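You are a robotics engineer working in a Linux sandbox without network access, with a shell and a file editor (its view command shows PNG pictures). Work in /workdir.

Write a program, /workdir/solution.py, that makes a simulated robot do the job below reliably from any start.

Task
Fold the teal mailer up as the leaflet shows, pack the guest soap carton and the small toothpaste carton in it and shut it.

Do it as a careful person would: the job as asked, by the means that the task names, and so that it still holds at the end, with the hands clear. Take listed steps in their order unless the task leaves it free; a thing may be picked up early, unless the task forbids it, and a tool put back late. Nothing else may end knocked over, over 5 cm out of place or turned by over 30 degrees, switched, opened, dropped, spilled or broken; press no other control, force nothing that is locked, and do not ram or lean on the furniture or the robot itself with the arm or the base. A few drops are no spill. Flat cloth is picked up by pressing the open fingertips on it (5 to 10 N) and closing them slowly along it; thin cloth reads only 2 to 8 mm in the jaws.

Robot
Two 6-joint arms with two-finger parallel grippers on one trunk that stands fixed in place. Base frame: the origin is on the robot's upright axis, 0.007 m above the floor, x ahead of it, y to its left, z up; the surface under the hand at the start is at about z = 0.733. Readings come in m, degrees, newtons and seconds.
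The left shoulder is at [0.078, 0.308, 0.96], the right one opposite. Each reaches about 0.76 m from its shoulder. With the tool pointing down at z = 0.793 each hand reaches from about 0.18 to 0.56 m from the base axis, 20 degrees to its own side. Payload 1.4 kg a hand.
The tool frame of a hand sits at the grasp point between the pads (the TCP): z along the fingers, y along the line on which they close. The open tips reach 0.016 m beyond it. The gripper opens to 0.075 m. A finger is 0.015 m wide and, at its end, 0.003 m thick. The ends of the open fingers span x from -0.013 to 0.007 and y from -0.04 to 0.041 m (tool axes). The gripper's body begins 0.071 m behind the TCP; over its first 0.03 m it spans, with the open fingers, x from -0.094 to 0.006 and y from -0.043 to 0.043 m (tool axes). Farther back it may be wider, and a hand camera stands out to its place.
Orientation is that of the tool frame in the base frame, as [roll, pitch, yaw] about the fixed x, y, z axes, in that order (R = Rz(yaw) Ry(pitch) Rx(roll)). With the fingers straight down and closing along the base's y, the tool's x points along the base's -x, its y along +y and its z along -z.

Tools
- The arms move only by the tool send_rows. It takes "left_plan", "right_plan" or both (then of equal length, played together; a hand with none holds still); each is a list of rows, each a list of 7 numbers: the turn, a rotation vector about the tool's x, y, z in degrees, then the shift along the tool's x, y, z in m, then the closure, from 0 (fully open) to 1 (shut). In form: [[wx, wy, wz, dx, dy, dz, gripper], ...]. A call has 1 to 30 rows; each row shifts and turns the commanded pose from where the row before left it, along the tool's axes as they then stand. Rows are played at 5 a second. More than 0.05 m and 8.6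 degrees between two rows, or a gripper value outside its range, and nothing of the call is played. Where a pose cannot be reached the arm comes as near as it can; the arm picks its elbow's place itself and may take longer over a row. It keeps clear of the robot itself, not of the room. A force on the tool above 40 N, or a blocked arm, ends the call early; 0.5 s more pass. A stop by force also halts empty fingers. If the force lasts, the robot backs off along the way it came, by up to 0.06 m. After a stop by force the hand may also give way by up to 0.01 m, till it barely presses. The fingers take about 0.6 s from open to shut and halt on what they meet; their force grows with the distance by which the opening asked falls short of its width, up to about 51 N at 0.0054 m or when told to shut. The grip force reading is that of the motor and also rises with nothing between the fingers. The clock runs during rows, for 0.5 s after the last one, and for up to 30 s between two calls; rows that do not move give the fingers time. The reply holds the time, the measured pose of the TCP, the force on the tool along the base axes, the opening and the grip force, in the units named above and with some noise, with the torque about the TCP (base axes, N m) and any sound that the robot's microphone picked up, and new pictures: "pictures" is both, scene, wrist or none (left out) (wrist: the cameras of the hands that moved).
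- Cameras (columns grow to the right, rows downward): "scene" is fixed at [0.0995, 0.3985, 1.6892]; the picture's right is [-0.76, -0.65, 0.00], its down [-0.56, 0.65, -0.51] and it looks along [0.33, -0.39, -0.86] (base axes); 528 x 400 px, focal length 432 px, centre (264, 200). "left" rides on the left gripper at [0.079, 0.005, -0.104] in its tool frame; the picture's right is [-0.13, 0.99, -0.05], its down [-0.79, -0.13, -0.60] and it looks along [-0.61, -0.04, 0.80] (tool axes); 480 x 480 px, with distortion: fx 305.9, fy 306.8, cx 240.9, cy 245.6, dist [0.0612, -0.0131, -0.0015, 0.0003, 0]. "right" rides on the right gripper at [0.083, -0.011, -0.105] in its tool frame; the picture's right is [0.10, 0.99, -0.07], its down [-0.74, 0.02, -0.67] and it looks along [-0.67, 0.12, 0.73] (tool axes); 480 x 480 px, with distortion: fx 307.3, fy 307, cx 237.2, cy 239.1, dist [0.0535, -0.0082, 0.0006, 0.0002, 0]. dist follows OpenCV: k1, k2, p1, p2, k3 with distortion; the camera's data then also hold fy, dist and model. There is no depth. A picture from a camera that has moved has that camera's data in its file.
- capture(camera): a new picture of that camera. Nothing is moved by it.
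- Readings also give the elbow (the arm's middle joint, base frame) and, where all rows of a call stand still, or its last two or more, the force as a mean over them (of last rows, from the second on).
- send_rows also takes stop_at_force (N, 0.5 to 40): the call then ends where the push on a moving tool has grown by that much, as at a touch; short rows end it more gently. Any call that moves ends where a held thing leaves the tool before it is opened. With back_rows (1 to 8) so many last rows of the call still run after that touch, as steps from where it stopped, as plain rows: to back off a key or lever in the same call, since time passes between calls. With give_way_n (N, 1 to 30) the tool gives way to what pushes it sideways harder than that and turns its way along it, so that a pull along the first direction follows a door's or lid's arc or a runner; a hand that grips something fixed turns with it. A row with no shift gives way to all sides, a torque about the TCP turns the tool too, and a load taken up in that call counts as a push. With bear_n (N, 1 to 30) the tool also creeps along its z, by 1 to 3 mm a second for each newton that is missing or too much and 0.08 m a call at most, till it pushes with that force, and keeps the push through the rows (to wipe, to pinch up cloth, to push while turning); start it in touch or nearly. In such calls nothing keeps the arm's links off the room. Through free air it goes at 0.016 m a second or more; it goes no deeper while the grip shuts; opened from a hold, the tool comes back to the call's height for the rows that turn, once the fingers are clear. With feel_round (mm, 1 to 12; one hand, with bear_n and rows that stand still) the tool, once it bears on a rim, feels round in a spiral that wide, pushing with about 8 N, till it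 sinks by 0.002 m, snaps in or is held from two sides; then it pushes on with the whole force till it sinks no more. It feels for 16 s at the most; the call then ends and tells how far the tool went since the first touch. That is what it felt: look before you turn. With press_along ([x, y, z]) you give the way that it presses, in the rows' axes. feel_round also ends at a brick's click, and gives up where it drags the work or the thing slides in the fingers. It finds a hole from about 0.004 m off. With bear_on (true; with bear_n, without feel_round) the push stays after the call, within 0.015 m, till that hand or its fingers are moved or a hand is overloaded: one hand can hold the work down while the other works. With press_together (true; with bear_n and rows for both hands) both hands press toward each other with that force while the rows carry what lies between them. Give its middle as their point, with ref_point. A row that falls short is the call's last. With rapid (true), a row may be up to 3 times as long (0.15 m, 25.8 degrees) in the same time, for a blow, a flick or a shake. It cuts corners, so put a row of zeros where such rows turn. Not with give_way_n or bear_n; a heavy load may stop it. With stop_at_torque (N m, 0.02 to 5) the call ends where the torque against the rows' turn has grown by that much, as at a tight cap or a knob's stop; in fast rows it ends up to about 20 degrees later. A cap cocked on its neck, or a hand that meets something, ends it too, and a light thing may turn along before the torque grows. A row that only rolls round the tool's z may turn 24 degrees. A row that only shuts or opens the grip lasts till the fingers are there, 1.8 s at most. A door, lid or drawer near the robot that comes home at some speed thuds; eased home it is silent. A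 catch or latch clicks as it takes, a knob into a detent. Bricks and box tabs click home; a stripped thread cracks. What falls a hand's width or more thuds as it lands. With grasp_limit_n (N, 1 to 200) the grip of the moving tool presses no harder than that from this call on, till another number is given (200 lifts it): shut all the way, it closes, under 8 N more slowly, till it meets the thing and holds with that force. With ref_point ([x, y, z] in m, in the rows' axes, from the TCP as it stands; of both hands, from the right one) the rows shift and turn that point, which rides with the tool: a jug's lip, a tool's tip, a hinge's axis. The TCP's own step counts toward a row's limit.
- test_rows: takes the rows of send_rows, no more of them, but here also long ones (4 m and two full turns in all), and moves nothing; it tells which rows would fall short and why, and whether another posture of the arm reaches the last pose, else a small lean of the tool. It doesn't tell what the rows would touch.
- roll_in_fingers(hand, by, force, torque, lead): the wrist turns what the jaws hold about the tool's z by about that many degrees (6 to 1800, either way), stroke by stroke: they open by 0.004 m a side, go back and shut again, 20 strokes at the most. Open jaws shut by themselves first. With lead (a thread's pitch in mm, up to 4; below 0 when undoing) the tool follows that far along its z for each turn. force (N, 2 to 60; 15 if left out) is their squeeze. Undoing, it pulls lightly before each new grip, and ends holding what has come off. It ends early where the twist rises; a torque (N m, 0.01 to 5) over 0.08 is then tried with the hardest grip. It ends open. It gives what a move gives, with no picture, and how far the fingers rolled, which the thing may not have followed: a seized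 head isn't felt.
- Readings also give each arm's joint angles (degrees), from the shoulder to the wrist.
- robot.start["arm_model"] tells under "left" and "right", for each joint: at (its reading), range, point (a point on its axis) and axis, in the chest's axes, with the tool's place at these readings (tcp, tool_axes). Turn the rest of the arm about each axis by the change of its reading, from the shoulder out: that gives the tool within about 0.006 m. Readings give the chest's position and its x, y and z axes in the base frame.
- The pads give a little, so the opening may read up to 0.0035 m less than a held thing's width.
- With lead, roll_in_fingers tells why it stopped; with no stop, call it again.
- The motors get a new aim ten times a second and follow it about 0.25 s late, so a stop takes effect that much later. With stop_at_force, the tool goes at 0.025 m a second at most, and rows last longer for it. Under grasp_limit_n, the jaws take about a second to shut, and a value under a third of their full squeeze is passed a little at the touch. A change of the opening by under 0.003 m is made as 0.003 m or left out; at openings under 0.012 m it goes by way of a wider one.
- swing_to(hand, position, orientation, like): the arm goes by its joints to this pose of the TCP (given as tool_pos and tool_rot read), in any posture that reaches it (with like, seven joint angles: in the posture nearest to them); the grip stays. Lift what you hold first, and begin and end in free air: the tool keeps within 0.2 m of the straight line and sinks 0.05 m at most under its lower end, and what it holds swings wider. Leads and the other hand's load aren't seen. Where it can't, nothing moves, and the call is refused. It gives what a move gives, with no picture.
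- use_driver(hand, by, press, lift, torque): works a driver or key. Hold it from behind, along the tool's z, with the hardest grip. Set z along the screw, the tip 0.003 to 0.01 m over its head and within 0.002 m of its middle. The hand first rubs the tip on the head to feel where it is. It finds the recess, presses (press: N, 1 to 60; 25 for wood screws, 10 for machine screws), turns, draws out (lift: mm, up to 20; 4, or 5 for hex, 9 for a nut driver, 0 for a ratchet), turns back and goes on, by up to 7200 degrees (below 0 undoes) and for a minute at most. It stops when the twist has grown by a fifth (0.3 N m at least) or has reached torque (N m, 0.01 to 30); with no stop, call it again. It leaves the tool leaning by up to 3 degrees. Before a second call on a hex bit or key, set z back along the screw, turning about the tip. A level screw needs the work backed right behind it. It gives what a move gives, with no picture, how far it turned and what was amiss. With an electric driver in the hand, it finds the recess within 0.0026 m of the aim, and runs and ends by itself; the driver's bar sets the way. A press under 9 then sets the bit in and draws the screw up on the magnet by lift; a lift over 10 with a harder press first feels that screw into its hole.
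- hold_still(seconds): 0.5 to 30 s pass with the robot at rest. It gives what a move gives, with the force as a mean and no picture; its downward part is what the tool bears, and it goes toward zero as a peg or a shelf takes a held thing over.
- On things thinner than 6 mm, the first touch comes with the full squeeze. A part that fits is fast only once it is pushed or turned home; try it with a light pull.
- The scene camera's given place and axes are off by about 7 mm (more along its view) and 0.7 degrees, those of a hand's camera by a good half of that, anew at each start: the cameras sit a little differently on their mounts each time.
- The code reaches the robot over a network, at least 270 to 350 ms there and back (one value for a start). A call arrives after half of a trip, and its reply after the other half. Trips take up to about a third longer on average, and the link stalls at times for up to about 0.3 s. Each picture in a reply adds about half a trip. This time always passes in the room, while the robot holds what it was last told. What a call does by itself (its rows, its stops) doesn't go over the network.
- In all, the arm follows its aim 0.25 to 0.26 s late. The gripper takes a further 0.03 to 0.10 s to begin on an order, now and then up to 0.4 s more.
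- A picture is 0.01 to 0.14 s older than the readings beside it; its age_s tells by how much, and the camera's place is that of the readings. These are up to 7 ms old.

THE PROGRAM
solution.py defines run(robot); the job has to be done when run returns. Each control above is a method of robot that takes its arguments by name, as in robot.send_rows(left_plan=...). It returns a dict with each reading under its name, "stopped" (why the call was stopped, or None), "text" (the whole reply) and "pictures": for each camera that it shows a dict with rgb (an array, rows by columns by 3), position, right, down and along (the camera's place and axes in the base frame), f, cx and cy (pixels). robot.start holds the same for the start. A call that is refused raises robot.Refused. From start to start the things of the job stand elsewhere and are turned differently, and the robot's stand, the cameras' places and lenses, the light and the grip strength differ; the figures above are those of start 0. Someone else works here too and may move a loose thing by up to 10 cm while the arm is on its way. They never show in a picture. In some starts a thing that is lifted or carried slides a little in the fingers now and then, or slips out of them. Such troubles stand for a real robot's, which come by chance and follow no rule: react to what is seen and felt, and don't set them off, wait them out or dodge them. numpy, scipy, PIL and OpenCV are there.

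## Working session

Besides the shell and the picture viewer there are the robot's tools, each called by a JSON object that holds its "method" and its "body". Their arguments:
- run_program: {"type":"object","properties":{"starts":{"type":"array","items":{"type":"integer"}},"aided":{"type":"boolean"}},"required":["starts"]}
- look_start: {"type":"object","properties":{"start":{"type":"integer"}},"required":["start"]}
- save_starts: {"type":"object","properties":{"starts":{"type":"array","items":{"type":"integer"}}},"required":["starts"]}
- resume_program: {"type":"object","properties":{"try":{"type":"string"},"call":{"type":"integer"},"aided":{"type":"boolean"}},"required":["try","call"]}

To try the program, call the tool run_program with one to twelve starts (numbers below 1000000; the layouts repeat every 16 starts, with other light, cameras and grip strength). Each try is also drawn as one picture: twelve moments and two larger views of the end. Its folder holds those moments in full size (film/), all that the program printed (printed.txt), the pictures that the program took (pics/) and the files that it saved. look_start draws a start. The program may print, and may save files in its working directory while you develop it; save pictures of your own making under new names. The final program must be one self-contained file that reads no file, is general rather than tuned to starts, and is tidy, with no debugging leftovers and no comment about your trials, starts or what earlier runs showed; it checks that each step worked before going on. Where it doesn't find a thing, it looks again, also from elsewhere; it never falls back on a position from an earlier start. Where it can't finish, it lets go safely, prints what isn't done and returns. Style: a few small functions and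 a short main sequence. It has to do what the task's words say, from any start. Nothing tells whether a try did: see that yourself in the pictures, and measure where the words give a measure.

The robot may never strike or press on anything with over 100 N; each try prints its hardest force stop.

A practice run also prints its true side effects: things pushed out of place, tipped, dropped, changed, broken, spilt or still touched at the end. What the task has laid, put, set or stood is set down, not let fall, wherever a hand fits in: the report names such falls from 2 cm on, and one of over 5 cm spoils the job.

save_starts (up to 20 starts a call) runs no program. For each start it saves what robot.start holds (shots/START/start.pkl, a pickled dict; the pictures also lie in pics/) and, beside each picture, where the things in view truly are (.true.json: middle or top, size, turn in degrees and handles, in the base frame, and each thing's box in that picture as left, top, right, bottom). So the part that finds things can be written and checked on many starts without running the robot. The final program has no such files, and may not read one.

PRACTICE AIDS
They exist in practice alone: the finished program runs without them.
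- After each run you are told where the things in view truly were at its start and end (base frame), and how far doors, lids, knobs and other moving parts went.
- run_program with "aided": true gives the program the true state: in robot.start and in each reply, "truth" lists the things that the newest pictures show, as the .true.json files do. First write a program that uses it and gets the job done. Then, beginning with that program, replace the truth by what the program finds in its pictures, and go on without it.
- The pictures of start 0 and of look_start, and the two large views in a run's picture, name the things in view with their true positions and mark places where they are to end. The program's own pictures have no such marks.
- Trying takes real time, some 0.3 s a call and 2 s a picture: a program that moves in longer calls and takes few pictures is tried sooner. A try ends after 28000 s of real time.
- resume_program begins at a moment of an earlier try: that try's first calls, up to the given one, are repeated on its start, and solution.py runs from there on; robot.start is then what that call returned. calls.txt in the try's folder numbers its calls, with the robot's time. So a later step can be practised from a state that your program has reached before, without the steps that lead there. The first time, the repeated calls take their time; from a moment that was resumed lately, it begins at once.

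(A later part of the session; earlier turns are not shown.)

```bash
cd /workdir && cat src/b_vision.py
```

```text
# ---------------------------------------------------------------- the mailer's shape

Panel = namedtuple('Panel', 'parent hinge axis outline')
HALF_BOARD = 1.5


def mirrored(points):
    return [(-x, y) for x, y in points[::-1]]


def mailer_panels():
    """The panels of the flat blank. Names that end in + lie on its right, those in - on its left."""
    panels = {}
    for name, parent, y, half in [
            ('floor', None, 0, [(93, -56.6), (93, 56.6)]),
            ('front', 'floor', -56.6, [(3.5, -109.7), (7.8, -113.5), (9, -118), (89.7, -118), (89.7, -56.6)]),
            ('back', 'floor', 56.6, [(89.7, 56.6), (89.7, 119.9)]),
            ('lid', 'back', 119.9, [(82.3, 119.9), (82.3, 229.5)]),
            ('flap', 'lid', 229.5, [(78, 229.5), (77, 267), (74, 277), (67, 284), (57, 286.5)])]:
        panels[name] = Panel(parent, np.array([0, y, 0]), np.array([np.sign(y), 0, 0]), half + mirrored(half))
    for side, sign, flip in ('+', 1, list), ('-', -1, mirrored):
        for name, parent, x, outline in [
                ('outer', 'floor', 93, [(93, -58), (156.3, -58), (156.3, 58), (93, 58)]),
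                ('top', 'outer' + side, 156.3, [(156.3, -53.5), (163, -53.5), (163, 53.5), (156.3, 53.5)]),
                ('inner', 'top' + side, 163, [(163, -53.5), (225, -50.5), (225, 50.5), (163, 53.5)]),
                ('front ear', 'front', 89.7,
                 [(89.7, -117), (119, -115), (143.5, -99), (143.5, -63), (140, -60), (89.7, -60)]),
                ('back ear', 'back', 89.7, [(89.7, 60), (140, 60), (143.5, 63), (143.5, 99), (119, 115), (89.7, 117)]),
                ('wing', 'lid', 82.3,
                 [(82.3, 123), (96, 125), (110, 134), (124, 149), (137, 170), (137, 204), (82.3, 223)])]:
            panels[name + side] = Panel(parent, np.array([sign * x, 0, 0]), np.array([0, -sign, 0]), flip(outline))
    return panels


PANELS = mailer_panels()
NAMES = list(PANELS)


def draw_blank():
    """Which panel lies where on the flat blank, in half millimetres round the floor's middle; -1 for none."""
    chart = np.full((1281, 1281), -1, np.int16)
    for i, panel in enumerate(PANELS.values()):
        cv2.fillPoly(chart, [np.int32(np.round(np.array(panel.outline) * 2 + 640))], i)
    return chart


BLANK = draw_blank()


def panel_at(points):
    cells = np.clip(np.round(points[..., :2] * 2 + 640), 0, 1280).astype(int)
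    return BLANK[cells[..., 1], cells[..., 0]]


def rim_points():
    """Points along all the panels' edges: their panel, their place and the way out of the panel."""
    found = []
    for i, panel in enumerate(PANELS.values()):
        corners = np.c_[panel.outline, np.zeros(len(panel.outline))]
        for a, b in zip(corners, np.roll(corners, -1, 0)):
            n = int(np.linalg.norm(b - a) / 5)
            found += [(i, a + (b - a) * (k + .5) / n, unit(np.cross(b - a, [0, 0, 1]))) for k in range(n)]
    return map(np.array, zip(*found))


RIM_PANEL, RIM, RIM_OUT = rim_points()
RIM_CUT = panel_at(RIM + RIM_OUT * 1.2) < 0
FACE = np.array([p for p in np.mgrid[-216:217:24, -110:280:24, :1].reshape(3, -1).T if panel_at(p) >= 0])


def panel_poses(box, angles):
    """For each panel, the pose that takes it from the flat blank to its place."""
    poses = [box]
    for panel, angle in zip(list(PANELS.values())[1:], angles):
        poses.append(poses[NAMES.index(panel.parent)] @ about(panel.hinge, turn(panel.axis * angle)))
    return np.array(poses)


def place(poses, points):
    return np.einsum('nij,nj->ni', poses[:, :3, :3], points) + poses[:, :3, 3]


def first_hit(poses, eye, points, skip):
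    """At what share of the way from the eye to each point the first panel other than skip is met."""
    nearest = np.full(len(points), np.inf)
    for i, T in enumerate(poses):
        start, ends = apply(inverse(T), eye), apply(inverse(T), points)
        share = start[2] / (start[2] - ends[:, 2] + 1e-9)
        met = (share > 0) & (skip != i) & (panel_at(start + (ends - start) * share[:, None]) == i)
        nearest[met] = np.minimum(nearest, share)[met]
    return nearest


# ---------------------------------------------------------------- pictures

def arm_balls(hand, T, gap):
    """Balls (x, y, z, radius) that cover a hand and its arm."""
    balls = [(*CAMERA, 19), (45, 0, -125, 9), (15, 0, -127, 9), (-45, 0, -135, 38), (-45, 0, -180, 40)]
    for side in 1, -1:
        balls += [(x, side * (gap / 2 + y), z, r) for x, y, z, r in
                  [(0, 2, -4, 7), (-4, 3, -15, 12), (-11, 6, -32, 19), (-12, 12, -58, 24), (-52, 8, -62, 26)]]
        balls += [(-15, side * 24, -92, 28), (-72, side * 24, -90, 28)]
    q = joints(hand, T)[0]
    out, up = np.array([cos(q[0]), sin(q[0]), 0]), np.array([0, 0, 1])
    elbow = shoulder(hand) + (20 + UPPER_ARM * sin(q[1])) * out + UPPER_ARM * cos(q[1]) * up
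    wrist = pose(apply(T, -WRIST_TO_TIP), turn([0, 0, q[0]]) @ turn([0, q[1:4].sum(), 0]))
    links = [apply(wrist, [-65, 0, 0]), *np.linspace(apply(wrist, [0, 0, -WRIST_LINK]), elbow + 40 * up, 6),
             *np.linspace(elbow, shoulder(hand), 6)]
    balls = np.array(balls)
    return np.r_[np.c_[apply(T, balls[:, :3]), balls[:, 3]], np.c_[links, np.full(len(links), 46)]]


class View:
    """A picture with its lens and its camera's pose."""

    def __init__(self, name, picture):
        self.name, self.lens, self.rgb = name, picture, picture['rgb'].astype(np.float32)
        axes = Rotation.from_matrix(np.c_[picture['right'], picture['down'], picture['along']]).as_matrix()
        self.camera = pose(np.array(picture['position']) * 1000, axes)
        red, self.green, _ = cv2.split(cv2.GaussianBlur(self.rgb, (0, 0), .7))
        self.tint = self.green - red
        self.teal = self.tint > .3 * self.green + 4

    def pixels(self, points, camera=None):
        local = apply(inverse(self.camera if camera is None else camera), points)
        x, y = np.moveaxis(np.clip(local[..., :2] / np.maximum(local[..., 2:], 1e-3), -1.2, 1.2), -1, 0)
        k1, k2, p1, p2, _ = self.lens.get('dist', np.zeros(5))
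        r = x * x + y * y
        gain = 1 + k1 * r + k2 * r * r
        x, y = x * gain + 2 * p1 * x * y + p2 * (r + 2 * x * x), y * gain + p1 * (r + 2 * y * y) + 2 * p2 * x * y
        f = self.lens['f']
        return np.stack([self.lens['cx'] + f * x, self.lens['cy'] + self.lens.get('fy', f) * y], -1)

    def outline(self, poses):
        """For each pixel, 1 where a panel would cover it."""
        cover = np.zeros(self.teal.shape, np.float32)
        for i, T in enumerate(poses):
            cv2.fillPoly(cover, [np.int32(self.pixels(apply(T, RIM[RIM_PANEL == i])).round())], 1)
        return cover

    def shows(self, pixels, margin=4):
        return ((pixels > margin) & (pixels < np.array(self.tint.shape[::-1]) - 1 - margin)).all(-1)


def sample(image, pixels):
    return map_coordinates(image, [pixels[..., 1], pixels[..., 0]], np.float32, order=1, mode='nearest')


def teal_edges(view, pixels, normals, reach):
    """How far along each normal the nearest edge from teal to something else lies; inf where there is none."""
    steps = np.arange(-np.ceil(np.max(reach)) - 3, np.ceil(np.max(reach)) + 3.1, .25)
    line = pixels[:, None] + normals[:, None] * steps[:, None]
    tint, teal = sample(view.tint, line), sample(view.teal, line) > .5
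    drop = (tint[:, :-8] - tint[:, 8:])[:, 7:-7]
    peak = (drop[:, 1:-1] >= drop[:, :-2]) & (drop[:, 1:-1] > drop[:, 2:])
    edge = peak & teal[:, 2:-22] & (drop[:, 1:-1] > .3 * tint[:, 2:-22] + 2)
    edge &= (np.reshape(reach, (-1, 1)) < 9) | ~teal[:, 24:]
    away = np.where(edge, steps[12:-12], np.inf)
    away = away[np.arange(len(away)), abs(away).argmin(1)]
    return np.where(abs(away) <= reach, away, np.inf)


def camera_mount(view, tips, gap):
    """The camera's pose on its hand, corrected by where the picture shows the fingertips."""
    points, along = [], []
    for side in 1, -1:
        corners = np.array([(-24.8, 0, -23), (-6.5, 0, 0), (5, 0, 0), (5, 2.7, 0), (5.3, 6.6, -23)])
        corners = (corners + [0, gap / 2, 0]) * [1, side, 1]
        for a, b, n in zip(corners, corners[1:], (6, 2, 3, 8)):
            points += list(np.linspace(a, b, n + 2)[1:-1])
            along += [(b - a) * side / 100] * n
    points, given, shift = np.array(points), inverse(tips) @ view.camera, np.zeros(3)
    for reach in 20, 14, 8, 4, 3:
        pixels = view.pixels(points + shift, given)
        normals = unit(view.pixels(points + shift + along, given) - pixels) @ [[0, -1], [1, 0]]
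        steps = np.arange(-reach - 1, reach + 1.1, .25)
        grey = sample(view.green, pixels[:, None] + normals[:, None] * steps[:, None])
        seen = pixels + normals * steps[4:-4][(grey[:, 8:] - grey[:, :-8]).argmax(1), None]
        shift = least_squares(lambda s: np.r_[((view.pixels(points + s, given) - seen) * normals).sum(1), s / 4],
                              shift, loss='cauchy', f_scale=max(.7, reach / 4)).x
    return pose(-shift) @ given


class Tracker:
    """A Kalman filter over the mailer's pose and creases and the errors of the arms and of the scene camera."""

    BOX, CREASES, SCENE = slice(0, 6), slice(6, 22), slice(22, 28)
    ZERO, PLAY = {'left': slice(28, 34), 'right': slice(34, 40)}, {'left': slice(40, 46), 'right': slice(46, 52)}
    PLAY_SIZE = np.array([.15, .2, .2, .4, .4, .4])

    def __init__(self, arms):
        self.arms = arms
        self.x = np.r_[400, 0, 740, 0, 0, -90, np.zeros(46)]
        self.cov = np.diag(np.r_[12, 12, 8, .01, .01, 3, np.full(16, .05), [.7] * 3, 6, 6, 10,
                                 np.full(12, 1.6), self.PLAY_SIZE, self.PLAY_SIZE] ** 2)
        self.mount = {}

    @staticmethod
    def box_of(x):
        return pose(x[:3], turn([0, 0, x[5]]) @ turn([x[3], x[4], 0]))

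    @property
    def box(self):
        return self.box_of(self.x)

    def angle(self, name):
        return self.x[5 + NAMES.index(name)]

    @property
    def poses(self):
        return panel_poses(self.box, self.x[self.CREASES])

    def panel(self, name):
        return self.poses[NAMES.index(name)]

    def reset(self, index, value, doubt):
        self.cov[index], self.cov[:, index] = 0, 0
        index = np.arange(len(self.x))[index]
        self.x[index], self.cov[index, index] = value, np.square(doubt)

    def expect(self, name, angle, doubt):
        """Take a crease to be at an angle; with no doubt it is fixed there."""
        self.reset(5 + NAMES.index(name), angle, doubt + .05)

    def loosen(self, shift, swivel, creases=0):
        """Allow for the mailer having slid, and its loose creases having moved."""
        doubt = np.r_[shift, shift, 0, 0, 0, swivel, creases * (self.cov.diagonal()[self.CREASES] > .003), np.zeros(30)]
        self.cov += np.diag(doubt ** 2)

    def shoot(self, name):
        arms = self.arms
        view = View(name, arms.robot.capture(camera=name)['pictures'][name])
        view.given = view.camera
        view.joints = {h: joints(h, arms.reading(h))[0] for h in HANDS}
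        view.gaps = {h: arms.width(h) for h in HANDS}
        if name in HANDS and name not in self.mount:
            self.mount[name] = camera_mount(view, arms.reading(name), arms.width(name))
        view.camera = self.camera_of(view, self.x)
        return view

    def hand_of(self, view, hand, x):
        return forward(hand, view.joints[hand] + x[self.ZERO[hand]] + x[self.PLAY[hand]])

    def camera_of(self, view, x):
        if view.name == 'scene':
            return view.given @ pose(x[self.SCENE][3:], turn(x[self.SCENE][:3]))
        return self.hand_of(view, view.name, x) @ self.mount[view.name]

    def balls(self, view):
        return np.vstack([arm_balls(h, self.hand_of(view, h, self.x), view.gaps[h])[3 * (h == view.name):] for h in HANDS])

    def unhidden(self, view, points):
        """Which points no arm hides."""
        balls, eye = self.balls(view), view.camera[:3, 3]
        rays, centres = points - eye, balls[:, :3] - eye
        share = np.clip(rays @ centres.T / (rays ** 2).sum(1)[:, None], 0, 1)
        return (np.linalg.norm(rays[:, None] * share[..., None] - centres, axis=-1) > balls[:, 3]).all(1)

    def edges(self, view, x):
        """The rim points that should show as edges: their numbers, places on the blank, pixels and normals."""
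        view.camera, poses = self.camera_of(view, x), panel_poses(self.box_of(x), x[self.CREASES])
        eye, own = view.camera[:3, 3], poses[RIM_PANEL]
        to_eye = unit(np.einsum('nji,nj->ni', own[:, :3, :3], eye - place(own, RIM)))
        flat = RIM + np.sign(to_eye) * [0, 0, HALF_BOARD]
        points, cut_shows = place(own, flat), (to_eye * RIM_OUT).sum(1)
        pixels, scale = view.pixels(points), view.lens['f'] / np.linalg.norm(points - eye, axis=1)
        along = unit(view.pixels(place(own, flat + np.cross([0, 0, 1], RIM_OUT))) - pixels)
        normals = along @ [[0, 1], [-1, 0]] * np.sign(to_eye[:, 2:])
        beside = np.c_[normals, np.zeros(len(RIM))] @ view.camera[:3, :3].T * (2 + 2 / scale)[:, None]
        keep = view.shows(pixels) & self.unhidden(view, points) & (abs(to_eye[:, 2]) * scale > .12)
        keep &= np.minimum(first_hit(poses, eye, points, RIM_PANEL), first_hit(poses, eye, points - beside, RIM_PANEL)) > .995
        keep &= np.isinf(first_hit(poses, eye, points + beside, RIM_PANEL)) | RIM_CUT & (cut_shows * scale > .3)
        return np.flatnonzero(keep), flat[keep], pixels[keep], normals[keep]

    def support(self, views, x, name=None):
        """How many of the edge points, of one panel or of all, the pictures confirm, and how many they should."""
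        found = due = 0
        for view in views:
            index, _, pixels, normals = self.edges(view, x)
            own = np.full(len(index), True) if name is None else RIM_PANEL[index] == NAMES.index(name)
            found += np.isfinite(teal_edges(view, pixels[own], normals[own], 2)).sum()
            due += own.sum()
        return found, due

    def fit(self, views):
        """Match the edges over and over, each time in a narrower band."""
        x, prior = self.x.copy(), np.linalg.inv(self.cov)
        for band in 3, 2, 1.3, .8, .5, .3, .15, 0, 0:
            found = [self.edges(view, x) for view in views]

            def across(state):
                poses = panel_poses(self.box_of(state), state[self.CREASES])
                return np.concatenate([(v.pixels(place(poses[RIM_PANEL[i]], flat), self.camera_of(v, state)) * n).sum(1)
                                       for v, (i, flat, _, n) in zip(views, found)])

            slopes = (np.array([across(x + d) for d in np.eye(len(x)) / 100]) - across(x)).T * 100
            doubt = np.sqrt((slopes @ self.cov * slopes).sum(1))
            reach = 3 + band * np.minimum(doubt, 16)
            parts = np.split(reach, np.cumsum([len(f[0]) for f in found]))
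            away = np.concatenate([teal_edges(v, f[2], f[3], r) for v, f, r in zip(views, found, parts) if len(r)] + [[]])
            seen = np.isfinite(away)
            slopes, away, scale, step = slopes[seen], away[seen], reach[seen] / 4, np.zeros(len(x))
            for _ in range(4):
                weights = .25 / (scale ** 2 + (away - slopes @ step) ** 2) * np.maximum(scale, 1)
                information = prior + slopes.T * weights @ slopes
                step = np.linalg.solve(information, slopes.T @ (weights * away) + prior @ (self.x - x))
            x += step
        return x, np.linalg.inv(information)

    def evidence(self, view):
        """For each pixel: 1 where it is teal, 0 where an arm may hide the mailer, else -1."""
        bare = np.float32(~view.teal)
        for *centre, radius in self.balls(view):
            depth = apply(inverse(view.camera), centre)[2]
            if depth > 2 * radius:
                cv2.circle(bare, np.int32(view.pixels(centre)), int(view.lens['f'] * radius / depth), 0, -1)
        return view.teal - bare

    def guess(self, box, angles):
        return panel_poses(box, [angles.get(name, self.angle(name)) for name in NAMES[1:]])

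    def choose(self, options, *cameras):
        """Which of several sets of panel poses best matches the mailer's outline in new pictures; in doubt, the last."""
        scores = np.linspace(0, 400, len(options))
        for view in map(self.shoot, cameras):
            evidence = self.evidence(view)
            scores += [(evidence * view.outline(poses)).sum() for poses in options]
        return int(scores.argmax())

    def gauge(self, name, angles):
        """Take a crease to be near that one of some angles which its outline shows."""
        self.expect(name, angles[self.choose([self.guess(self.box, {name: a}) for a in angles], *HANDS)], 6)

    def search(self, span, swivel, *cameras):
        """Find the mailer anew: where, near its last place, its panels best cover the pictures' teal."""
        shape = place(panel_poses(np.eye(4), self.x[self.CREASES])[panel_at(FACE)], FACE)
        spots = self.x[:3] + np.mgrid[-span:span:10, -span:span:10, :1].reshape(3, -1).T
        headings = self.x[5] + np.arange(-swivel, swivel, 5)
        scores = np.zeros((len(headings), len(spots)))
        for view in map(self.shoot, cameras):
            evidence = cv2.blur(self.evidence(view), (9, 9))
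            for row, heading in zip(scores, headings):
                pixels = view.pixels(spots[:, None] + shape @ turn([0, 0, heading]).T)
                row += cv2.remap(evidence, np.float32(pixels), None, cv2.INTER_NEAREST).mean(1)
        i, k = np.unravel_index(scores.argmax(), scores.shape)
        self.reset([0, 1, 5], [*spots[k, :2], (headings[i] + 180) % 360 - 180], [10, 10, 3])

    def look(self, *cameras):
        """Take pictures and fit the state to them. Tells whether they bear it out; if not, it is left as it was."""
        for hand in set(cameras) & set(HANDS):
            self.reset(self.PLAY[hand], 0, self.PLAY_SIZE * (1 + np.linalg.norm(self.arms.force[hand]) / 10))
        self.views = [self.shoot(name) for name in cameras]
        x, cov = self.fit(self.views)
        found, due = self.support(self.views, x)
        if found < .55 * due + 5:
            return False
        self.x, self.cov = x, cov
        for hand in HANDS:
            if not self.arms.force[hand].any():
                self.arms.correct(hand, x[self.ZERO[hand]] + x[self.PLAY[hand]])
        return True


# ---------------------------------------------------------------- the table and the cartons

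Carton = namedtuple('Carton', 'name length width redness')
SOAP, TOOTHPASTE = Carton('soap', 78, 50, .15), Carton('toothpaste', 105, 28, -.15)
CELL = 2.5
GRID = np.moveaxis(np.mgrid[130:730:CELL, -800:800:CELL, :1][..., 0], 0, -1)


def disc(radius):
    return cv2.getStructuringElement(cv2.MORPH_ELLIPSE, (int(radius / CELL) * 2 + 1,) * 2)


def mean_over(image, shape):
    return cv2.filter2D(np.float32(image), -1, np.float32(shape / shape.sum()))


class TableMap:
    """A hand's picture laid out on the table: how much redder than the table each cell is, and how rough."""

    def __init__(self, eyes, hand):
        view = eyes.shoot(hand)
        self.level = eyes.x[2] - HALF_BOARD
        low, high = (np.float32(view.pixels(GRID + [0, 0, self.level + height])) for height in (1, 19))
        coarse = GRID[2::4, 2::4] + [0, 0, self.level + 19]
        points = coarse.reshape(-1, 3)
        free = eyes.unhidden(view, points) & np.isinf(first_hit(eyes.poses, view.camera[:3, 3], points, -1))
        free = np.kron(free.reshape(coarse.shape[:2]), np.ones((4, 4), bool)) & view.shows(high)
        self.known = cv2.erode(np.uint8(free), disc(5)) > 0
        light = np.log(cv2.GaussianBlur(view.rgb, (0, 0), 1.2) + 8)
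        low, high = (cv2.remap(light, pixels, None, cv2.INTER_LINEAR, borderMode=cv2.BORDER_REPLICATE) for pixels in (low, high))
        self.rough = (cv2.morphologyEx(high, cv2.MORPH_GRADIENT, disc(3)).max(2) > .09) & self.known
        bare = self.known & (cv2.dilate(np.uint8(self.rough), disc(8)) == 0)
        self.bare = bare & (abs(high - np.median(high[bare], 0)).max(2) < .6) if bare.any() else bare
        table = mean_over(high @ [1, -.6, -.4] * self.bare, disc(110)) / (mean_over(self.bare, disc(110)) + 1e-4)
        self.redness = np.array([low, high]) @ [1, -.6, -.4] - table

    def match(self, carton):
        """Score, heading and place of the best printed patch of a carton's size and tint with bare table round it."""
        x, y = np.mgrid[-95:96:CELL, -95:96:CELL]
        ring = abs(np.hypot(x, y) - 83) < 12
        clutter = 1 - mean_over(self.bare, ring) / (mean_over(self.known, ring) + .03)
        foot, top = np.interp(self.redness / carton.redness, [.1, 1, 5, 7], [0, 1, 1, -1]) * self.known
        solid = np.minimum(abs(foot), abs(top))
        best = (-np.inf,)
        for heading in range(-90, 90, 5):
            out = np.maximum(abs(x * cos(heading) + y * sin(heading)) - carton.length / 2,
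                             abs(y * cos(heading) - x * sin(heading)) - carton.width / 2)
            inside, rim = np.clip(.5 - out / 4, 0, 1), np.clip(2 - abs(out - 7) / 3, 0, 1)
            score = mean_over(top + solid + self.rough, inside) / 2 - mean_over(solid, rim) - clutter
            best = max(best, (score.max(), heading, *GRID.reshape(-1, 3)[score.argmax(), :2]))
        return best


def find_carton(maps, carton):
    """The carton's pose on the table by the map that shows it best, or None."""
    score, heading, x, y = max(table.match(carton) for table in maps)
    return pose([x, y, maps[0].level], turn([0, 0, heading])) if score > .45 else None


def bench_top(maps, middle):
    """The bare part of the bench: in each map, the smooth patch that most overlaps what is known to be bench."""
    top = np.zeros(GRID.shape[:2], bool)
    for table in 2 * maps:
        _, patches = cv2.connectedComponents(np.uint8(table.bare))
        votes = np.bincount(patches[table.bare & (top | (abs(GRID - middle)[..., :2] < [60, 330]).all(-1))], minlength=1)
        if votes.max() > 500:
            top |= patches == votes.argmax()
    return top


def free_spot(bare, allowed, wish):
    """The allowed spot nearest to the wished one that has bare bench all round."""
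    cost = flat_distance(GRID, wish) - 3000 * mean_over(bare, disc(60)) * allowed
    return GRID.reshape(-1, 3)[cost.argmin()] + [0, 0, wish[2]]
```

```bash
cd /workdir && cat src/dev.py all.py e29.py mk.sh
```

```text
# ======== development harness
import pickle, os, glob, time, traceback
np.set_printoptions(precision=1, suppress=True, linewidth=200)
SHORT={'front wall':'front','back wall':'back','lid':'lid','tuck flap':'flap'}
for s_,S_ in(('right','R'),('left','L')):
    for a_,b_ in(('outer wall','outer'),('wall top','top'),('inner wall','inner'),('front ear','fear'),('back ear','bear'),('lid wing','wing')): SHORT[f'{s_} {a_}']=b_+S_
class Spy:
    def __init__(s,robot,n=0):
        s.r=robot; s.start=robot.start; s.Refused=robot.Refused; s.n=n; s.last=robot.start
    def __getattr__(s,name):
        if name.startswith('__'): raise AttributeError(name)
        def f(**kw):
            s.n+=1
            r=getattr(s.r,name)(**kw)
            if name!='test_rows':
                s.last=r
                if not dry() and JOB[0]: trace(s,name,kw)
                ex=[l for l in r['text'].split('\n') if l and not l.startswith(('clock','left_','left j','right_','right j','chest','pictures','taken'))]
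                if ex or r.get('stopped'): print(f'   [{s.n}] TEXT',ex,*[f'{k}={r[k]}' for k in r if r.get('stopped') and k.startswith(HANDS) and 'left the tool' not in r['stopped'] and k.split('_')[0] in r['stopped'] and 'torque' not in k])
            return r
        return f
TR={}
def trace(spy,name,kw):
    job=JOB[0]; arms=job.arms; F=job.frame; keep=arms.reply; o=[]
    fs=[f.name for f in traceback.extract_stack() if hasattr(Job,f.name) and f.name!='__init__']
    if name=='send_rows':
        arms.reply=spy.last
        for h in HANDS:
            if h+'_plan' in kw: o+=[h[0]+'%.0f,%.0f,%.0f'%tuple((inverse(F)@arms.where(h))[:3,3]),'F%.0f,%.0f,%.0f'%tuple(felt(arms,h)@F[:3,:3]),'w%.0f'%arms.width(h)]+['f%.1f'%np.linalg.norm(arms.force[h])]*(fs[-1:]==['fold'])
        arms.reply=keep
    v=true_angles(spy); B=true_box(spy); T=things(spy)
    if B is not None: v.update(X=B[0,3],Y=B[1,3],Z=B[2,3],yaw=rotvec(B[:3,:3])[2])
    if 'teal mailer' in T: v['tilt']=T['teal mailer']['tilt']
    for n,k in('guest soap carton','s'),('small toothpaste carton','p'):
        if n in T: v.update({k+a:1000*c for a,c in zip('xyz',T[n]['centre'])}); v[k+'tilt']=T[n]['tilt']; v[k+'yaw']=T[n]['yaw']
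    ch={k:x for k,x in v.items() if abs(x-TR.get(k,0))>(.7 if k[:3] in('top','out') else 1.4)}; TR.update(ch)
    if o or ch:
        with open('trace.txt','a') as f: builtins.print(spy.n,fs[-1] if fs else '',*o,*[f'{k}={x:.0f}' for k,x in sorted(ch.items())],file=f)
def things(spy): return {t['name']:t for t in spy.last.get('truth',[])}
def true_angles(spy): return {SHORT[n[12:]]:t['now'] for n,t in things(spy).items() if 'now' in t}
def true_box(spy):
    T=things(spy); m=T.get('teal mailer')
    A=[];W=[]
    if m: A.append((0,0));W.append(m['centre'])
    for n,p in(('front wall',(0,-56.6)),('back wall',(0,56.6)),('right outer wall',(93,0)),('left outer wall',(-93,0))):
        t=T.get('teal mailer '+n)
        if t:
            A.append(p);W.append(t['pivot'])
    if len(A)<2: return m and pose(np.array(m['centre'])*1000,turn([0,0,m['yaw']]))
    A=np.array(A)@[1,1j]; z=np.mean(W,0)[2]*1000; W=np.array(W)@[1000,1000j,0]
    r=np.vdot(A-A.mean(),W-W.mean())+(1e4*np.exp(1j*np.radians(m['yaw'])) if m else 0); r/=abs(r); c=W.mean()-r*A.mean()
    return pose([c.real,c.imag,z],turn([0,0,np.degrees(np.angle(r))]))
def show(arms,B,tag,pics=('scene',),hands=HANDS):
    spy=arms.robot
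    for c in pics:
        r=spy.capture(camera=c); im=r['pictures'][c]['rgb']
        cv2.imwrite(f'{spy.n:04d}_{tag}_{c}.jpg',(im if c=='scene' else im[::-1,::-1])[...,::-1])
    m=things(spy).get('teal mailer',{})
    print(f'[{spy.n}]',tag,*[f"{h[0]} {apply(inverse(B),arms.where(h)[:3,3])} e{(arms.where(h)-arms.goal[h])[:3,3]@B[:3,:3]} F{np.array(arms.reply[h+'_force'])@B[:3,:3]} w{arms.width(h):.1f}" for h in hands],m.get('centre'),m.get('yaw'),m.get('tilt'),' '.join(f'{k}={v:.0f}' for k,v in sorted(true_angles(spy).items()) if abs(v)>.5))
def felt(arms,h):
    q=joints(h,arms.reading(h))[0]; d=joints(h,arms.command[h])[0]-q-arms.lead[h]*JOINT_FRICTION
    w=1/(JOINT_FRICTION*JOINT_STIFFNESS)
    return np.linalg.lstsq(levers(h,q)*w[:,None],np.radians(d)*JOINT_STIFFNESS*w,rcond=None)[0]
def balls(h,T,gap=75):
    q=joints(h,T)[0]; d=np.array([cos(q[0]),sin(q[0]),0]); k=[shoulder(h)+20*d]
    for L,a in zip((UPPER_ARM,FOREARM,WRIST_LINK),(q[1],q[1]+q[2]-ELBOW_BEND,q[1]+q[2]+q[3])): k.append(k[-1]+L*(sin(a)*d+[0,0,cos(a)]))
    W=pose(k[3],turn([0,0,q[0]])@turn([0,q[1:4].sum(),0])); g=gap/2
    H=np.array([(80,0,-123,17),(40,0,-125,6),(10,0,-127,6),(-45,0,-135,32),(-45,0,-180,34)]+[(x,s*y,z,r) for s in(1,-1) for x,y,z,r in[(-5,g+3,-15,8),(-14,g+5,-38,13),(-10,g+3,-60,15),(-55,g+3,-65,15),(-15,20,-92,23),(-72,20,-88,23)]])
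    out=[(*apply(W,p[:3]),p[3]) for p in[(-65,0,0,44),(0,0,-74,42)]]+[(*(k[1]+(k[2]-k[1])*t+[0,0,40*(1-t)]),50) for t in np.linspace(0,.8,6)]
    return np.r_[np.c_[apply(T,H[:,:3]),H[:,3]],out]
BALL='cam stalk stalk body wrist'.split()+2*'tip fing fing2 fback base baseb'.split()+['motor','j4']+['fore']*6
def clearance(T,gap,table):
    b={h:balls(h,T[h],gap[h]) for h in HANDS}; L,R=b['left'],b['right']; o={}
    d=np.linalg.norm(L[:,None,:3]-R[:,:3],axis=-1)-L[:,3,None]-R[:,3]; i,j=divmod(d.argmin(),len(R)); o['arms']=(d.min()-15,BALL[i]+'-'+BALL[j])
    for h in HANDS:
        c=b[h]; d=np.linalg.norm(np.maximum(0,[c[:,0]-168,abs(c[:,1])-380,800-c[:,2],c[:,2]-915]),axis=0)-c[:,3]; o[h[0]+'body']=(d.min()-5,BALL[d.argmin()])
        d=c[:,2]-c[:,3]-table; d[[5,11]]=99; o[h[0]+'table']=(d.min()-5,BALL[d.argmin()])
        q,room=joints(h,T[h]); o[h[0]+'reach']=(room-2,str(q.round()))
    return o
DENSE=np.r_[RIM-RIM_OUT*.7,[p for p in np.mgrid[-224:225:8,-116:286:8,:1].reshape(3,-1).T]]; DENSE=DENSE[panel_at(DENSE)>=0]; DENSE_P=panel_at(DENSE)
def touches(T,gap,x):
    o={}; W=place(panel_poses(Tracker.box_of(x),x[6:22])[DENSE_P],DENSE)
    for h in HANDS:
        X,Y,S=(apply(inverse(T[h]),W)*[1,1,-1]).T; Y=abs(Y); k=[0,23,51,71,87]; g=gap[h]/2
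        D={'fing':np.max([X-5,np.interp(S,k,[-6,-25,-51,-72,-90])-X,g-Y,Y-g-np.interp(S,k,[2.7,6.5,16,25,25]),25-S,S-87],0),
           'body':np.max([X-5,-95-X,Y-43,87-S,S-117],0),'cyl':np.max([np.hypot(X+45,Y)-32,117-S,S-200],0)}
        for n,b in zip(BALL,balls(h,T[h])):
            if n in('cam','stalk','motor','j4','fore'): D[n]=np.minimum(D.get(n,99),np.linalg.norm(W-b[:3],axis=1)-b[3])
        for n,d in D.items():
            for i in set(DENSE_P[d<float(os.environ.get('M',-.5))]): o[f'{h[0]} {n}/{NAMES[i]}']=(d[DENSE_P==i].min(),'')
    return o
class Fake:
    Refused=KeyError
    def __init__(s,start,table):
        s.start=dict(start); s.state=dict(start); s.table=table; s.n=0; s.rows=0; s.gap={h:75 for h in HANDS}
        s.T={h:Arms(s).reading(h) for h in HANDS}; s.G=dict(s.T)
    def out(s):
        s.n+=1
        for h in HANDS:
            t=s.T[h]@TIP_TO_TCP; s.state.update({h+'_tool_pos':t[:3,3]/1000,h+'_tool_rot':Rotation.from_matrix(t[:3,:3]).as_euler('xyz',degrees=True),h+'_gripper_width':s.gap[h]/1000})
        return dict(s.state,text='',stopped=None)
    def swing_to(s,hand,position,orientation):
        s.T[hand]=pose(np.array(position)*1000,Rotation.from_euler('xyz',orientation,degrees=True).as_matrix())@inverse(TIP_TO_TCP); return s.out()
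    def send_rows(s,**k):
        w={}
        for i in range(len(k.get('left_plan') or k['right_plan'])):
            s.rows+=1
            for h in HANDS:
                if h+'_plan' in k:
                    r=np.array(k[h+'_plan'][i]); s.T[h]=s.T[h]@TIP_TO_TCP@pose(r[3:6]*1000,turn(r[:3]))@inverse(TIP_TO_TCP); s.gap[h]=75*(1-r[6])
                    if np.linalg.norm(r[:3])>8.6 or np.linalg.norm(r[3:6])>.05: print('ROW TOO LONG',r)
                    s.G[h]=GOALS[h].pop(0) if GOALS[h] else s.G[h]
            x=EYES[0].x; last=i==len(k.get('left_plan') or k['right_plan'])-1; same=np.allclose(x,getattr(s,'x',x)) or i>12
            for n,v in [x for x in clearance(s.T,s.gap,s.table).items() if 'table' not in x[0]]+list(clearance(s.G,s.gap,s.table).items())+(list(touches(s.G,s.gap,x).items()) if last or same else []):
                if v[0]<w.get(n,(0,))[0]: w[n]=(round(v[0]),v[1],i)
        GOALS['left'].clear(); GOALS['right'].clear()
        s.x=x.copy()
        old=getattr(s,'old',{}); new={n:v for n,v in w.items() if n not in old or s.n-old[n][1]>3 or v[0]<old[n][0]-5}
        s.old={**old,**{n:(v[0] if n in new else old[n][0],s.n) for n,v in w.items()}}
        if new: print(f'  !! call {s.n+1} {sys._getframe(5).f_code.co_name}','; '.join(f'{n} {v[1]} {v[0]} @{v[2]}' for n,v in new.items()))
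        return s.out()
    def capture(s,**k): return s.out()
    hold_still=capture
def is_dry(arms): return isinstance(arms.robot.r,Fake)
GOALS={h:[] for h in HANDS}; _row=Arms.step
def _logged(self,hand,stop): GOALS[hand].append(stop.pose); return _row(self,hand,stop)
Arms.step=_logged
EYES=[None]; _init=Tracker.__init__
def _noted(self,arms): _init(self,arms); EYES[0]=self
Tracker.__init__=_noted
def overlay(tr,view,x=None,k=1):
    x=tr.x if x is None else x
    i,flat,px,n=tr.edges(view,x); d=teal_edges(view,px,n,2) if len(i) else []
    im=cv2.resize(np.uint8(view.rgb),None,fx=k,fy=k,interpolation=cv2.INTER_CUBIC)
    for p,e in zip(px,d): cv2.circle(im,tuple(np.int32(np.round((p+.5)*k-.5))),1,(255,255,0) if np.isfinite(e) else (255,0,0),-1)
    return (im if view.name=='scene' else im[::-1,::-1])[...,::-1]
CFG={'pics':True}
_look=Tracker.look
def _dev_look(self,*cams,**k):
    spy=self.arms.robot
    if not isinstance(spy,Spy): return _look(self,*cams,**k)
    if is_dry(self.arms):
        for h in HANDS: self.mount.setdefault(h,inverse(Arms(spy).reading(h))@View(h,spy.start['pictures'][h]).camera)
        return True
    before=(self.x.copy(),self.cov.copy())
    ok=_look(self,*cams,**k); vs=self.views; B=true_box(spy); A=true_angles(spy)
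    name=lambda n:n.replace('front ear','fear').replace('back ear','bear').replace('+','R').replace('-','L')
    ang=' '.join(f"{name(n)}={self.angle(n):.0f}/{A.get(name(n),np.nan):.0f}" for n in NAMES[1:] if abs(self.angle(n)-A.get(name(n),self.angle(n)))>3 or abs(self.angle(n)-LASTA.get(n,0))>2.5)
    LASTA.update({n:self.angle(n) for n in NAMES[1:] if name(n)+'=' in ang})
    print(f'[{spy.n}] look'+('' if ok else ' FAILED'),*[v.name[0]+'%d/%d'%self.support([v],self.x) for v in vs],self.x[[0,1,5]].round().astype(int),'' if B is None else f'err{(self.x[:3]-B[:3,3]).round().astype(int)}',ang)
    for v in vs: cv2.imwrite(f'{spy.n:04d}_{v.name}.jpg',overlay(self,v))
    pickle.dump((before,[(v.name,v.lens,v.joints,v.gaps) for v in vs],self.mount,dict(self.arms.force),k,A,B),open(f'look{spy.n:04d}.pkl','wb'))
    return ok
LASTA={}
Tracker.look=_dev_look
_search=Tracker.search
def _dev_search(self,span,swivel,*c):
    if isinstance(self.arms.robot,Spy) and is_dry(self.arms):
        if swivel>100: B=true_box(self.arms.robot); self.x[:3]=B[:3,3]; self.x[5]=rotvec(B[:3,:3])[2]
        return
    _search(self,span,swivel,*c)
    if len(c)>1: print('SEARCH',self.x[[0,1,5]])
Tracker.search=_dev_search
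def save(job,name):
    r=job.arms.robot; job.arms.robot=None; rep=job.arms.reply; job.arms.reply=None
    pickle.dump(({k:({tuple(c):T for c,T in v.items()} if k=='cartons' else v) for k,v in vars(job).items() if k not in('arms','eyes')},vars(job.arms),{k:v for k,v in vars(job.eyes).items() if k not in('arms','views')},r.n,LASTA),open(f'ck_{name}.pkl','wb'))
    job.arms.robot=r; job.arms.reply=rep; print(f'== ck {name} call {r.n}')
def load(robot,run,name):
    a,b,c,n,l=pickle.load(open(f'/workdir/runs/{run}/ck_{name}.pkl','rb'))
    job=Job(Spy(robot,n)); vars(job).update(a); vars(job.arms).update({k:v for k,v in b.items() if v is not None}); vars(job.eyes).update(c); LASTA.update(l)
    if isinstance(robot,Fake): robot.T=dict(job.arms.command); robot.G=dict(job.arms.goal); robot.gap=dict(job.arms.gap); robot.n=n-1; robot.table=job.eyes.x[2]-1.5; job.arms.reply=robot.out()
    return job
def rep(job,tag,h,off=(0,0,0)):
    arms=job.arms; F=job.frame
    if is_dry(arms): return
    B=true_box(arms.robot)
    print(arms.robot.n,tag,apply(inverse(F)@arms.where(h),off),'F',felt(arms,h)@F[:3,:3],*[f'{k}={v:.0f}' for k,v in sorted(true_angles(arms.robot).items()) if abs(v-LASTT.get(k,0))>.9],'' if B is None else (inverse(F)@B)[:3,3].round().astype(int))
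    LASTT.update({k:v for k,v in true_angles(arms.robot).items() if abs(v-LASTT.get(k,0))>.9})
LASTT={}
JOB=[None]; _jinit=Job.__init__; _move=Arms.move
def _jnoted(self,robot): _jinit(self,robot); JOB[0]=self
Job.__init__=_jnoted
import sys
def _dev_move(self,paths,**k):
    _move(self,paths,**k); f=sys._getframe(1).f_code.co_name
    if f in CFG.get('rep',()):
        h=list(paths)[-1]
        if f in CFG.get('shoot',()): [self.robot.capture(camera=c) for c in HANDS]
        rep(JOB[0],f'{f[:7]} {h[0]} w{self.width(h):.0f}',h)
Arms.move=_dev_move

CNAME={SOAP:'guest soap carton',TOOTHPASTE:'small toothpaste carton'}
def dry(): return JOB[0] is not None and is_dry(JOB[0].arms)
_tm=TableMap.__init__; _fc=find_carton; _choose=Tracker.choose; _holds=Job.holds; _tabs=Job.seat_tabs
def _dev_tm(self,eyes,hand):
    if dry(): self.level=eyes.x[2]-1.5; self.bare=np.ones(GRID.shape[:2],bool); return
    _tm(self,eyes,hand)
    if JOB[0]:
        spy=eyes.arms.robot; self.truth=things(spy); self.n=spy.n
        pickle.dump((eyes.x,eyes.mount,hand,{k:v for k,v in eyes.arms.reply.items() if k!='pictures'},spy.last),open(f'map{spy.n:04d}.pkl','wb'))
TableMap.__init__=_dev_tm
def find_carton(maps,carton):
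    if dry():
        if JOB[0].cartons.get(carton) is not None: return JOB[0].cartons[carton]
        t=things(JOB[0].arms.robot)[CNAME[carton]]; return pose([*np.array(t['centre'][:2])*1000,maps[0].level],turn([0,0,t['yaw']]))
    o=[]
    for m in maps:
        b=m.match(carton); t=m.truth.get(CNAME[carton]); e=None if t is None else np.array(b[2:])-np.array(t['centre'][:2])*1000
        o.append(f"{b[0]:.2f}"+(f"{e.round().astype(int)}{(b[1]-t['yaw']+90)%180-90:.0f}" if t and np.linalg.norm(e)<50 else 'x'))
    print(f'[{maps[-1].n}]',carton.name[:5],*o)
    return _fc(maps,carton)
def _dev_choose(self,o,*a):
    if dry(): return len(o)-1
    vs=[]; sh=self.shoot; self.shoot=lambda n:(vs.append(sh(n)),vs[-1])[1]; r=_choose(self,o,*a); del self.shoot
    S=np.array([[(self.evidence(v)*v.outline(p)).sum() for p in o] for v in vs])
    print(f'[{self.arms.robot.n}]','choose' if r==len(o)-1 else 'CHOOSE',r,*[v.name[0]+str(np.int32(k-k[-1])[:-1]) for v,k in zip(vs,S)])
    return r
Tracker.choose=_dev_choose
_inside=Job.lies_inside; _require=Job.require
Job.lies_inside=lambda self,h,y: dry() or _inside(self,h,y) or bool(print(f'[{self.arms.robot.n}] NOT INSIDE'))
def _dev_require(self,lo,hi,*n):
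    if dry(): return
    print('require',*['%s %.0f %d/%d'%(k,self.eyes.angle(k),*self.eyes.support(self.eyes.views,self.eyes.x,k)) for k in n]); _require(self,lo,hi,*n)
Job.require=_dev_require
Job.holds=lambda self,h,c: dry() or _holds(self,h,c) or bool(print(f'[{self.arms.robot.n}] NOT HELD',c.name,self.arms.width(h)))
def _dev_tabs(self,h):
    if dry(): self.arms.clicks=2
    return _tabs(self,h)
Job.seat_tabs=_dev_tabs
def steps(job,first=0,last=99):
    for i,(name,step) in list(enumerate(STEPS))[first:last+1]:
        step(job); save(job,str(i+1))

import builtins
def print(*a):
    if dry(): return builtins.print(*a)
    with open('log.txt','a') as f: builtins.print(*a,file=f)
def run(robot):
    try: main(robot)
    except Exception as e:
        t=traceback.extract_tb(e.__traceback__); m=('EXC',repr(e),[(f.name,f.lineno) for f in t[2:]]); print(*m)
        if not dry():
            builtins.print(*m)
            for c in ('scene',*HANDS): robot.capture(camera=c)
def auto(robot,run,name):
    here=Arms(robot); best=[]
    for d in glob.glob(f'/workdir/runs/{run}_*/ck_{name}.pkl'):
        b=pickle.load(open(d,'rb'))[1]; best.append((sum(np.linalg.norm((b['command'][h]-here.reading(h))[:3,3]) for h in HANDS),d.split('/')[-2]))
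    t=robot.start['clock']
    for e,d in sorted(best):
        n=pickle.load(open(f'/workdir/runs/{d}/ck_{name}.pkl','rb'))[3]
        if abs(robot.start['chest position'][2])>0 and clock_of(d,n,t): return load(robot,d,name)
def clock_of(d,n,t):
    for l in open(f'/workdir/runs/{d}/calls.txt'):
        w=re.findall(r'[\d.]+',l)
        if w and w[0]==str(n): return abs(float(w[1])-t)<1.5
def fine(job,tag,h='right'):
    a=job.arms; A=true_angles(a.robot); S=h[0].upper(); T=inverse(job.frame)@a.where(h)
    builtins.print(a.robot.n,tag,T[:3,3].round(1),'F',felt(a,h)@job.frame[:3,:3],f"w{a.width(h):.1f} g{a.reply[h+'_finger_force']:.0f}",*[f"{k}={A.get(k+S,np.nan):.1f}" for k in('outer','top','inner')],'clicks',a.clicks)
def main(robot):
    steps(Job(Spy(robot)))
def lag(job,tag):
    a=job.arms; A=true_angles(a.robot)
    builtins.print(a.robot.n,tag,*[f"{h[0]} {(inverse(job.frame)@a.where(h))[:3,3].round()} q{joints(h,a.reading(h))[0].round()} d{joints(h,a.command[h])[0]-joints(h,a.reading(h))[0]}" for h in HANDS],*[f"{A.get(k+'L',np.nan):.0f}" for k in('outer','top','inner')],
      'clear read %.0f %s'%clearance({h:a.command[h] for h in HANDS},a.gap,0)['arms'],'true %.0f %s'%clearance({h:a.where(h) for h in HANDS},a.gap,0)['arms'])
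def main(robot):
    job=load(robot,'075_start15','5'); job.fold_side('right'); hand='left'
    job.hold_side('right'); job.let_go(hand); job.arms.clicks=0; job.raise_side(hand); save(job,'raised'); lag(job,'up')
    for spot in ROLL_OVER[:6]:
        job.arms.move({hand:[job.at_roll(hand,*spot)]},speed=40); lag(job,spot[:2])
        if spot[1] in(86,68,49): [job.arms.robot.capture(camera=c) for c in CAMERAS]
#!/bin/sh
cat src/[a-c]_*.py src/dev.py "$1" > solution.py; python3 -c "import solution"
```

```bash
cd /workdir && for s in 10 14; do echo == $s; grep -n "ck 2" runs/077_start$s/log.txt; sed -n '/ck 2/,$p' runs/077_start$s/log.txt | cut -c1-200 | head -40; grep -E "pry|lift_front" runs/077_start$s/trace.txt | cut -c1-160 | head -40; done
```

```text
== 10
10:== ck 2 call 54
== ck 2 call 54
SEARCH [411.7 -25.1 -15.1]
[62] look s248/264 l208/229 r110/119 [409 -20 -17] err[-2  0  1] 
SEARCH [405.5 -43.5  -5.6]
[70] look s236/262 l175/208 r96/112 [410 -43  -4] err[-2  1  1] 
[73] look r46/60 s145/158 [411 -44  -4] err[-1  2  1] 
[84] CHOOSE 0 s[1404] l[21890] r[58893]
[90] CHOOSE 0 s[1404] l[21882] r[57858]
[96] look s204/207 l240/299 r238/296 [413 -43  -4] err[0 2 0] 
[100] look r45/57 s147/161 [412 -44  -4] err[0 2 0] 
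[111] CHOOSE 0 s[1335] l[22460] r[58754]
[117] CHOOSE 0 s[1335] l[22466] r[59024]
[123] look s205/206 l230/290 r245/299 [413 -44  -4] err[1 3 0] 
[127] look r42/56 s146/160 [413 -46  -4] err[1 3 0] 
[138] CHOOSE 0 s[1427] l[22319] r[58993]
[144] CHOOSE 0 s[1427] l[22312] r[58903]
[150] look s202/204 l235/293 r246/298 [414 -45  -4] err[2 3 0] 
[154] look r43/57 s147/161 [413 -47  -4] err[1 3 0] 
[165] CHOOSE 0 s[1391] l[22428] r[58633]
[171] CHOOSE 0 s[1393] l[22525] r[58502]
[177] look s202/203 l232/288 r249/299 [414 -47  -4] err[2 3 0] 
EXC Trouble('the blank cannot be lifted off the table') [('steps', 1579), ('fold_walls', 1000)]
71 pry l-72,-26,0 F-0,1,-13 w0 r111,-24,26 F-0,-0,0 w40 Y=-45
74 pry r93,-21,11 F-4,-0,1 w41 Z=734 back=3 tilt=3
75 pry r32,-20,106 F-0,0,1 w40 Z=732 back=0 tilt=0
76 pry r32,-20,106 F-0,0,1 w40
77 pry r107,-22,149 F-0,-0,1 w40
78 lift_front r117,-28,-1 F-2,1,-1 w0
79 lift_front r117,-28,-1 F-2,1,-1 w0
80 lift_front r18,-24,129 F0,0,1 w0
81 lift_front r18,-24,129 F0,0,1 w0
85 lift_front r112,-26,1 F1,0,1 w0
86 lift_front r15,-24,131 F2,0,1 w0
87 lift_front r15,-24,131 F2,0,1 w0
91 pry r102,-22,21 F-1,-0,-0 w0
92 pry l-15,-24,50 F-1,0,2 w0
97 pry l-71,-26,3 F0,1,-8 w0 r107,-22,28 F-0,-0,0 w39
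98 pry l-72,-26,2 F0,1,-13 w0 r107,-22,28 F-0,-0,0 w39
101 pry r94,-24,11 F-3,-0,3 w40 Z=734 back=2 tilt=2
102 pry r30,-20,105 F0,0,1 w39 Z=732 back=0 tilt=0
103 pry r31,-20,105 F0,0,1 w39
104 pry r107,-23,149 F0,0,2 w39
105 lift_front r117,-30,0 F-2,1,-1 w0
106 lift_front r117,-30,0 F-2,1,-1 w0
107 lift_front r18,-24,130 F0,1,0 w0
108 lift_front r18,-24,130 F0,1,0 w0
112 lift_front r114,-25,0 F-0,0,0 w0
113 lift_front r18,-25,129 F1,0,1 w0
114 lift_front r18,-25,129 F1,0,1 w0
118 pry r102,-23,21 F-1,-0,-1 w0
119 pry l-14,-22,51 F-1,0,1 w0
124 pry l-71,-28,3 F-0,1,-8 w0 r110,-22,28 F-0,-0,0 w41 Y=-49
125 pry l-72,-28,2 F-0,1,-13 w0 r110,-22,28 F-0,-0,0 w41
128 pry r93,-24,13 F-3,0,1 w42 Z=735 back=3 tilt=3
129 pry r31,-21,107 F-0,0,1 w41 Z=732 back=0 tilt=0
130 pry r31,-21,107 F-0,0,1 w41
131 pry r107,-22,149 F-0,-0,1 w41
132 lift_front r112,-26,2 F1,1,1 w0
133 lift_front r112,-26,2 F1,0,1 w0
134 lift_front r17,-26,129 F1,1,1 w0
135 lift_front r17,-26,129 F1,1,1 w0
139 lift_front r113,-27,2 F1,0,1 w0
== 14
11:== ck 2 call 67
== ck 2 call 67
SEARCH [326.2 -11.1 -43.1]
[76] look s175/191 l183/190 r110/118 [324  -8 -43] err[-3 -2  1] 
SEARCH [388.1 -51.2 -10.5]
[84] look s141/147 l122/139 r104/118 [383 -51 -10] err[-4 -1  0] 
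SEARCH [411.5 -36.7  -2. ]
[92] look s124/129 l103/118 r99/115 [403 -38  -4] err[-2 -1 -1] 
[95] look r43/52 s199/212 [403 -40  -4] err[-2 -1  0] 
[106] CHOOSE 0 s[950] l[20678] r[57798]
[112] CHOOSE 0 s[954] l[20668] r[57381]
[118] look s256/268 l202/259 r242/297 [405 -41  -4] err[ 0 -2 -1] 
[122] look r47/57 s200/214 [405 -44  -4] err[ 0 -2 -1] 
[133] CHOOSE 0 s[938] l[20771] r[57337]
[139] CHOOSE 0 s[940] l[20787] r[57491]
[145] look s259/268 l202/264 r241/296 [406 -44  -4] err[ 1 -2 -1] 
[149] look r47/58 s201/216 [406 -47  -4] err[ 1 -3 -1] 
[160] CHOOSE 0 s[943] l[20725] r[57627]
[166] CHOOSE 0 s[946] l[20749] r[57363]
[172] look s259/267 l210/268 r240/294 [406 -47  -4] err[ 1 -3 -1] 
[176] look r44/54 s201/217 [406 -49  -4] err[ 1 -3  0] 
[187] CHOOSE 0 s[944] l[20998] r[57481]
[193] CHOOSE 0 s[945] l[21007] r[57625]
[199] look s259/267 l205/264 r238/296 [407 -49  -4] err[ 1 -3 -1] 
EXC Trouble('the blank cannot be lifted off the table') [('steps', 1579), ('fold_walls', 1000)]
93 pry l-70,-26,1 F-1,0,-12 w0 r109,-23,28 F-0,-0,-1 w40 Y=-39
96 pry r94,-21,11 F-4,-0,-0 w40 Z=749 back=3 tilt=3
97 pry r33,-18,106 F-0,0,0 w40 Z=746 back=0 tilt=0
98 pry r33,-18,106 F-0,0,0 w40
99 pry r107,-21,151 F-0,-0,-1 w40
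100 lift_front r114,-23,1 F-1,0,-1 w0
101 lift_front r113,-23,1 F-0,0,-0 w0
102 lift_front r19,-20,130 F-1,0,-0 w0
103 lift_front r19,-20,130 F-1,0,-0 w0
107 lift_front r113,-23,2 F-0,1,-0 w0
108 lift_front r19,-22,130 F-1,0,-0 w0
109 lift_front r19,-22,130 F-1,0,-0 w0
113 pry r103,-23,21 F-2,1,-2 w0
114 pry l-14,-23,50 F-2,-0,2 w0
119 pry l-70,-25,4 F-0,1,-8 w0 r109,-22,28 F-1,0,-1 w40 Y=-42
120 pry l-70,-25,3 F-1,0,-13 w0 r109,-22,28 F-1,0,-1 w40
123 pry r94,-20,12 F-4,-0,-1 w40 Z=749 back=3 tilt=3
124 pry r33,-16,106 F-0,-0,-2 w40 Z=746 back=0 tilt=0
125 pry r32,-16,106 F-0,-0,-2 w40
126 pry r106,-20,151 F-0,-0,-2 w40
127 lift_front r112,-23,2 F-0,1,-0 w0
128 lift_front r112,-23,2 F0,0,-0 w0
129 lift_front r18,-20,130 F-1,0,-0 w0
130 lift_front r18,-20,130 F-1,0,-0 w0
134 lift_front r113,-22,1 F-1,0,-1 w0
135 lift_front r18,-19,131 F-1,-0,-1 w0
136 lift_front r18,-19,131 F-1,-0,-1 w0
140 pry r102,-22,21 F-2,0,-1 w0
141 pry l-15,-24,50 F-2,-0,2 w0
146 pry l-70,-25,4 F-1,0,-8 w0 r108,-20,28 F-1,-0,-2 w40 Y=-44
147 pry l-70,-25,3 F-1,-0,-13 w0 r108,-20,28 F-1,-0,-2 w40
150 pry r94,-19,12 F-4,-0,-2 w40 Z=749 back=3 tilt=3
151 pry r33,-15,107 F-0,-0,-3 w40 Z=746 back=0 tilt=0
152 pry r33,-15,107 F-0,-0,-3 w40
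153 pry r106,-18,150 F-0,-0,-3 w40
154 lift_front r114,-21,2 F-1,1,-1 w0
155 lift_front r113,-20,2 F-1,0,-1 w0
156 lift_front r19,-20,130 F-1,0,-1 w0
157 lift_front r19,-20,130 F-1,0,-1 w0
161 lift_front r114,-20,2 F-2,1,-1 w0
```

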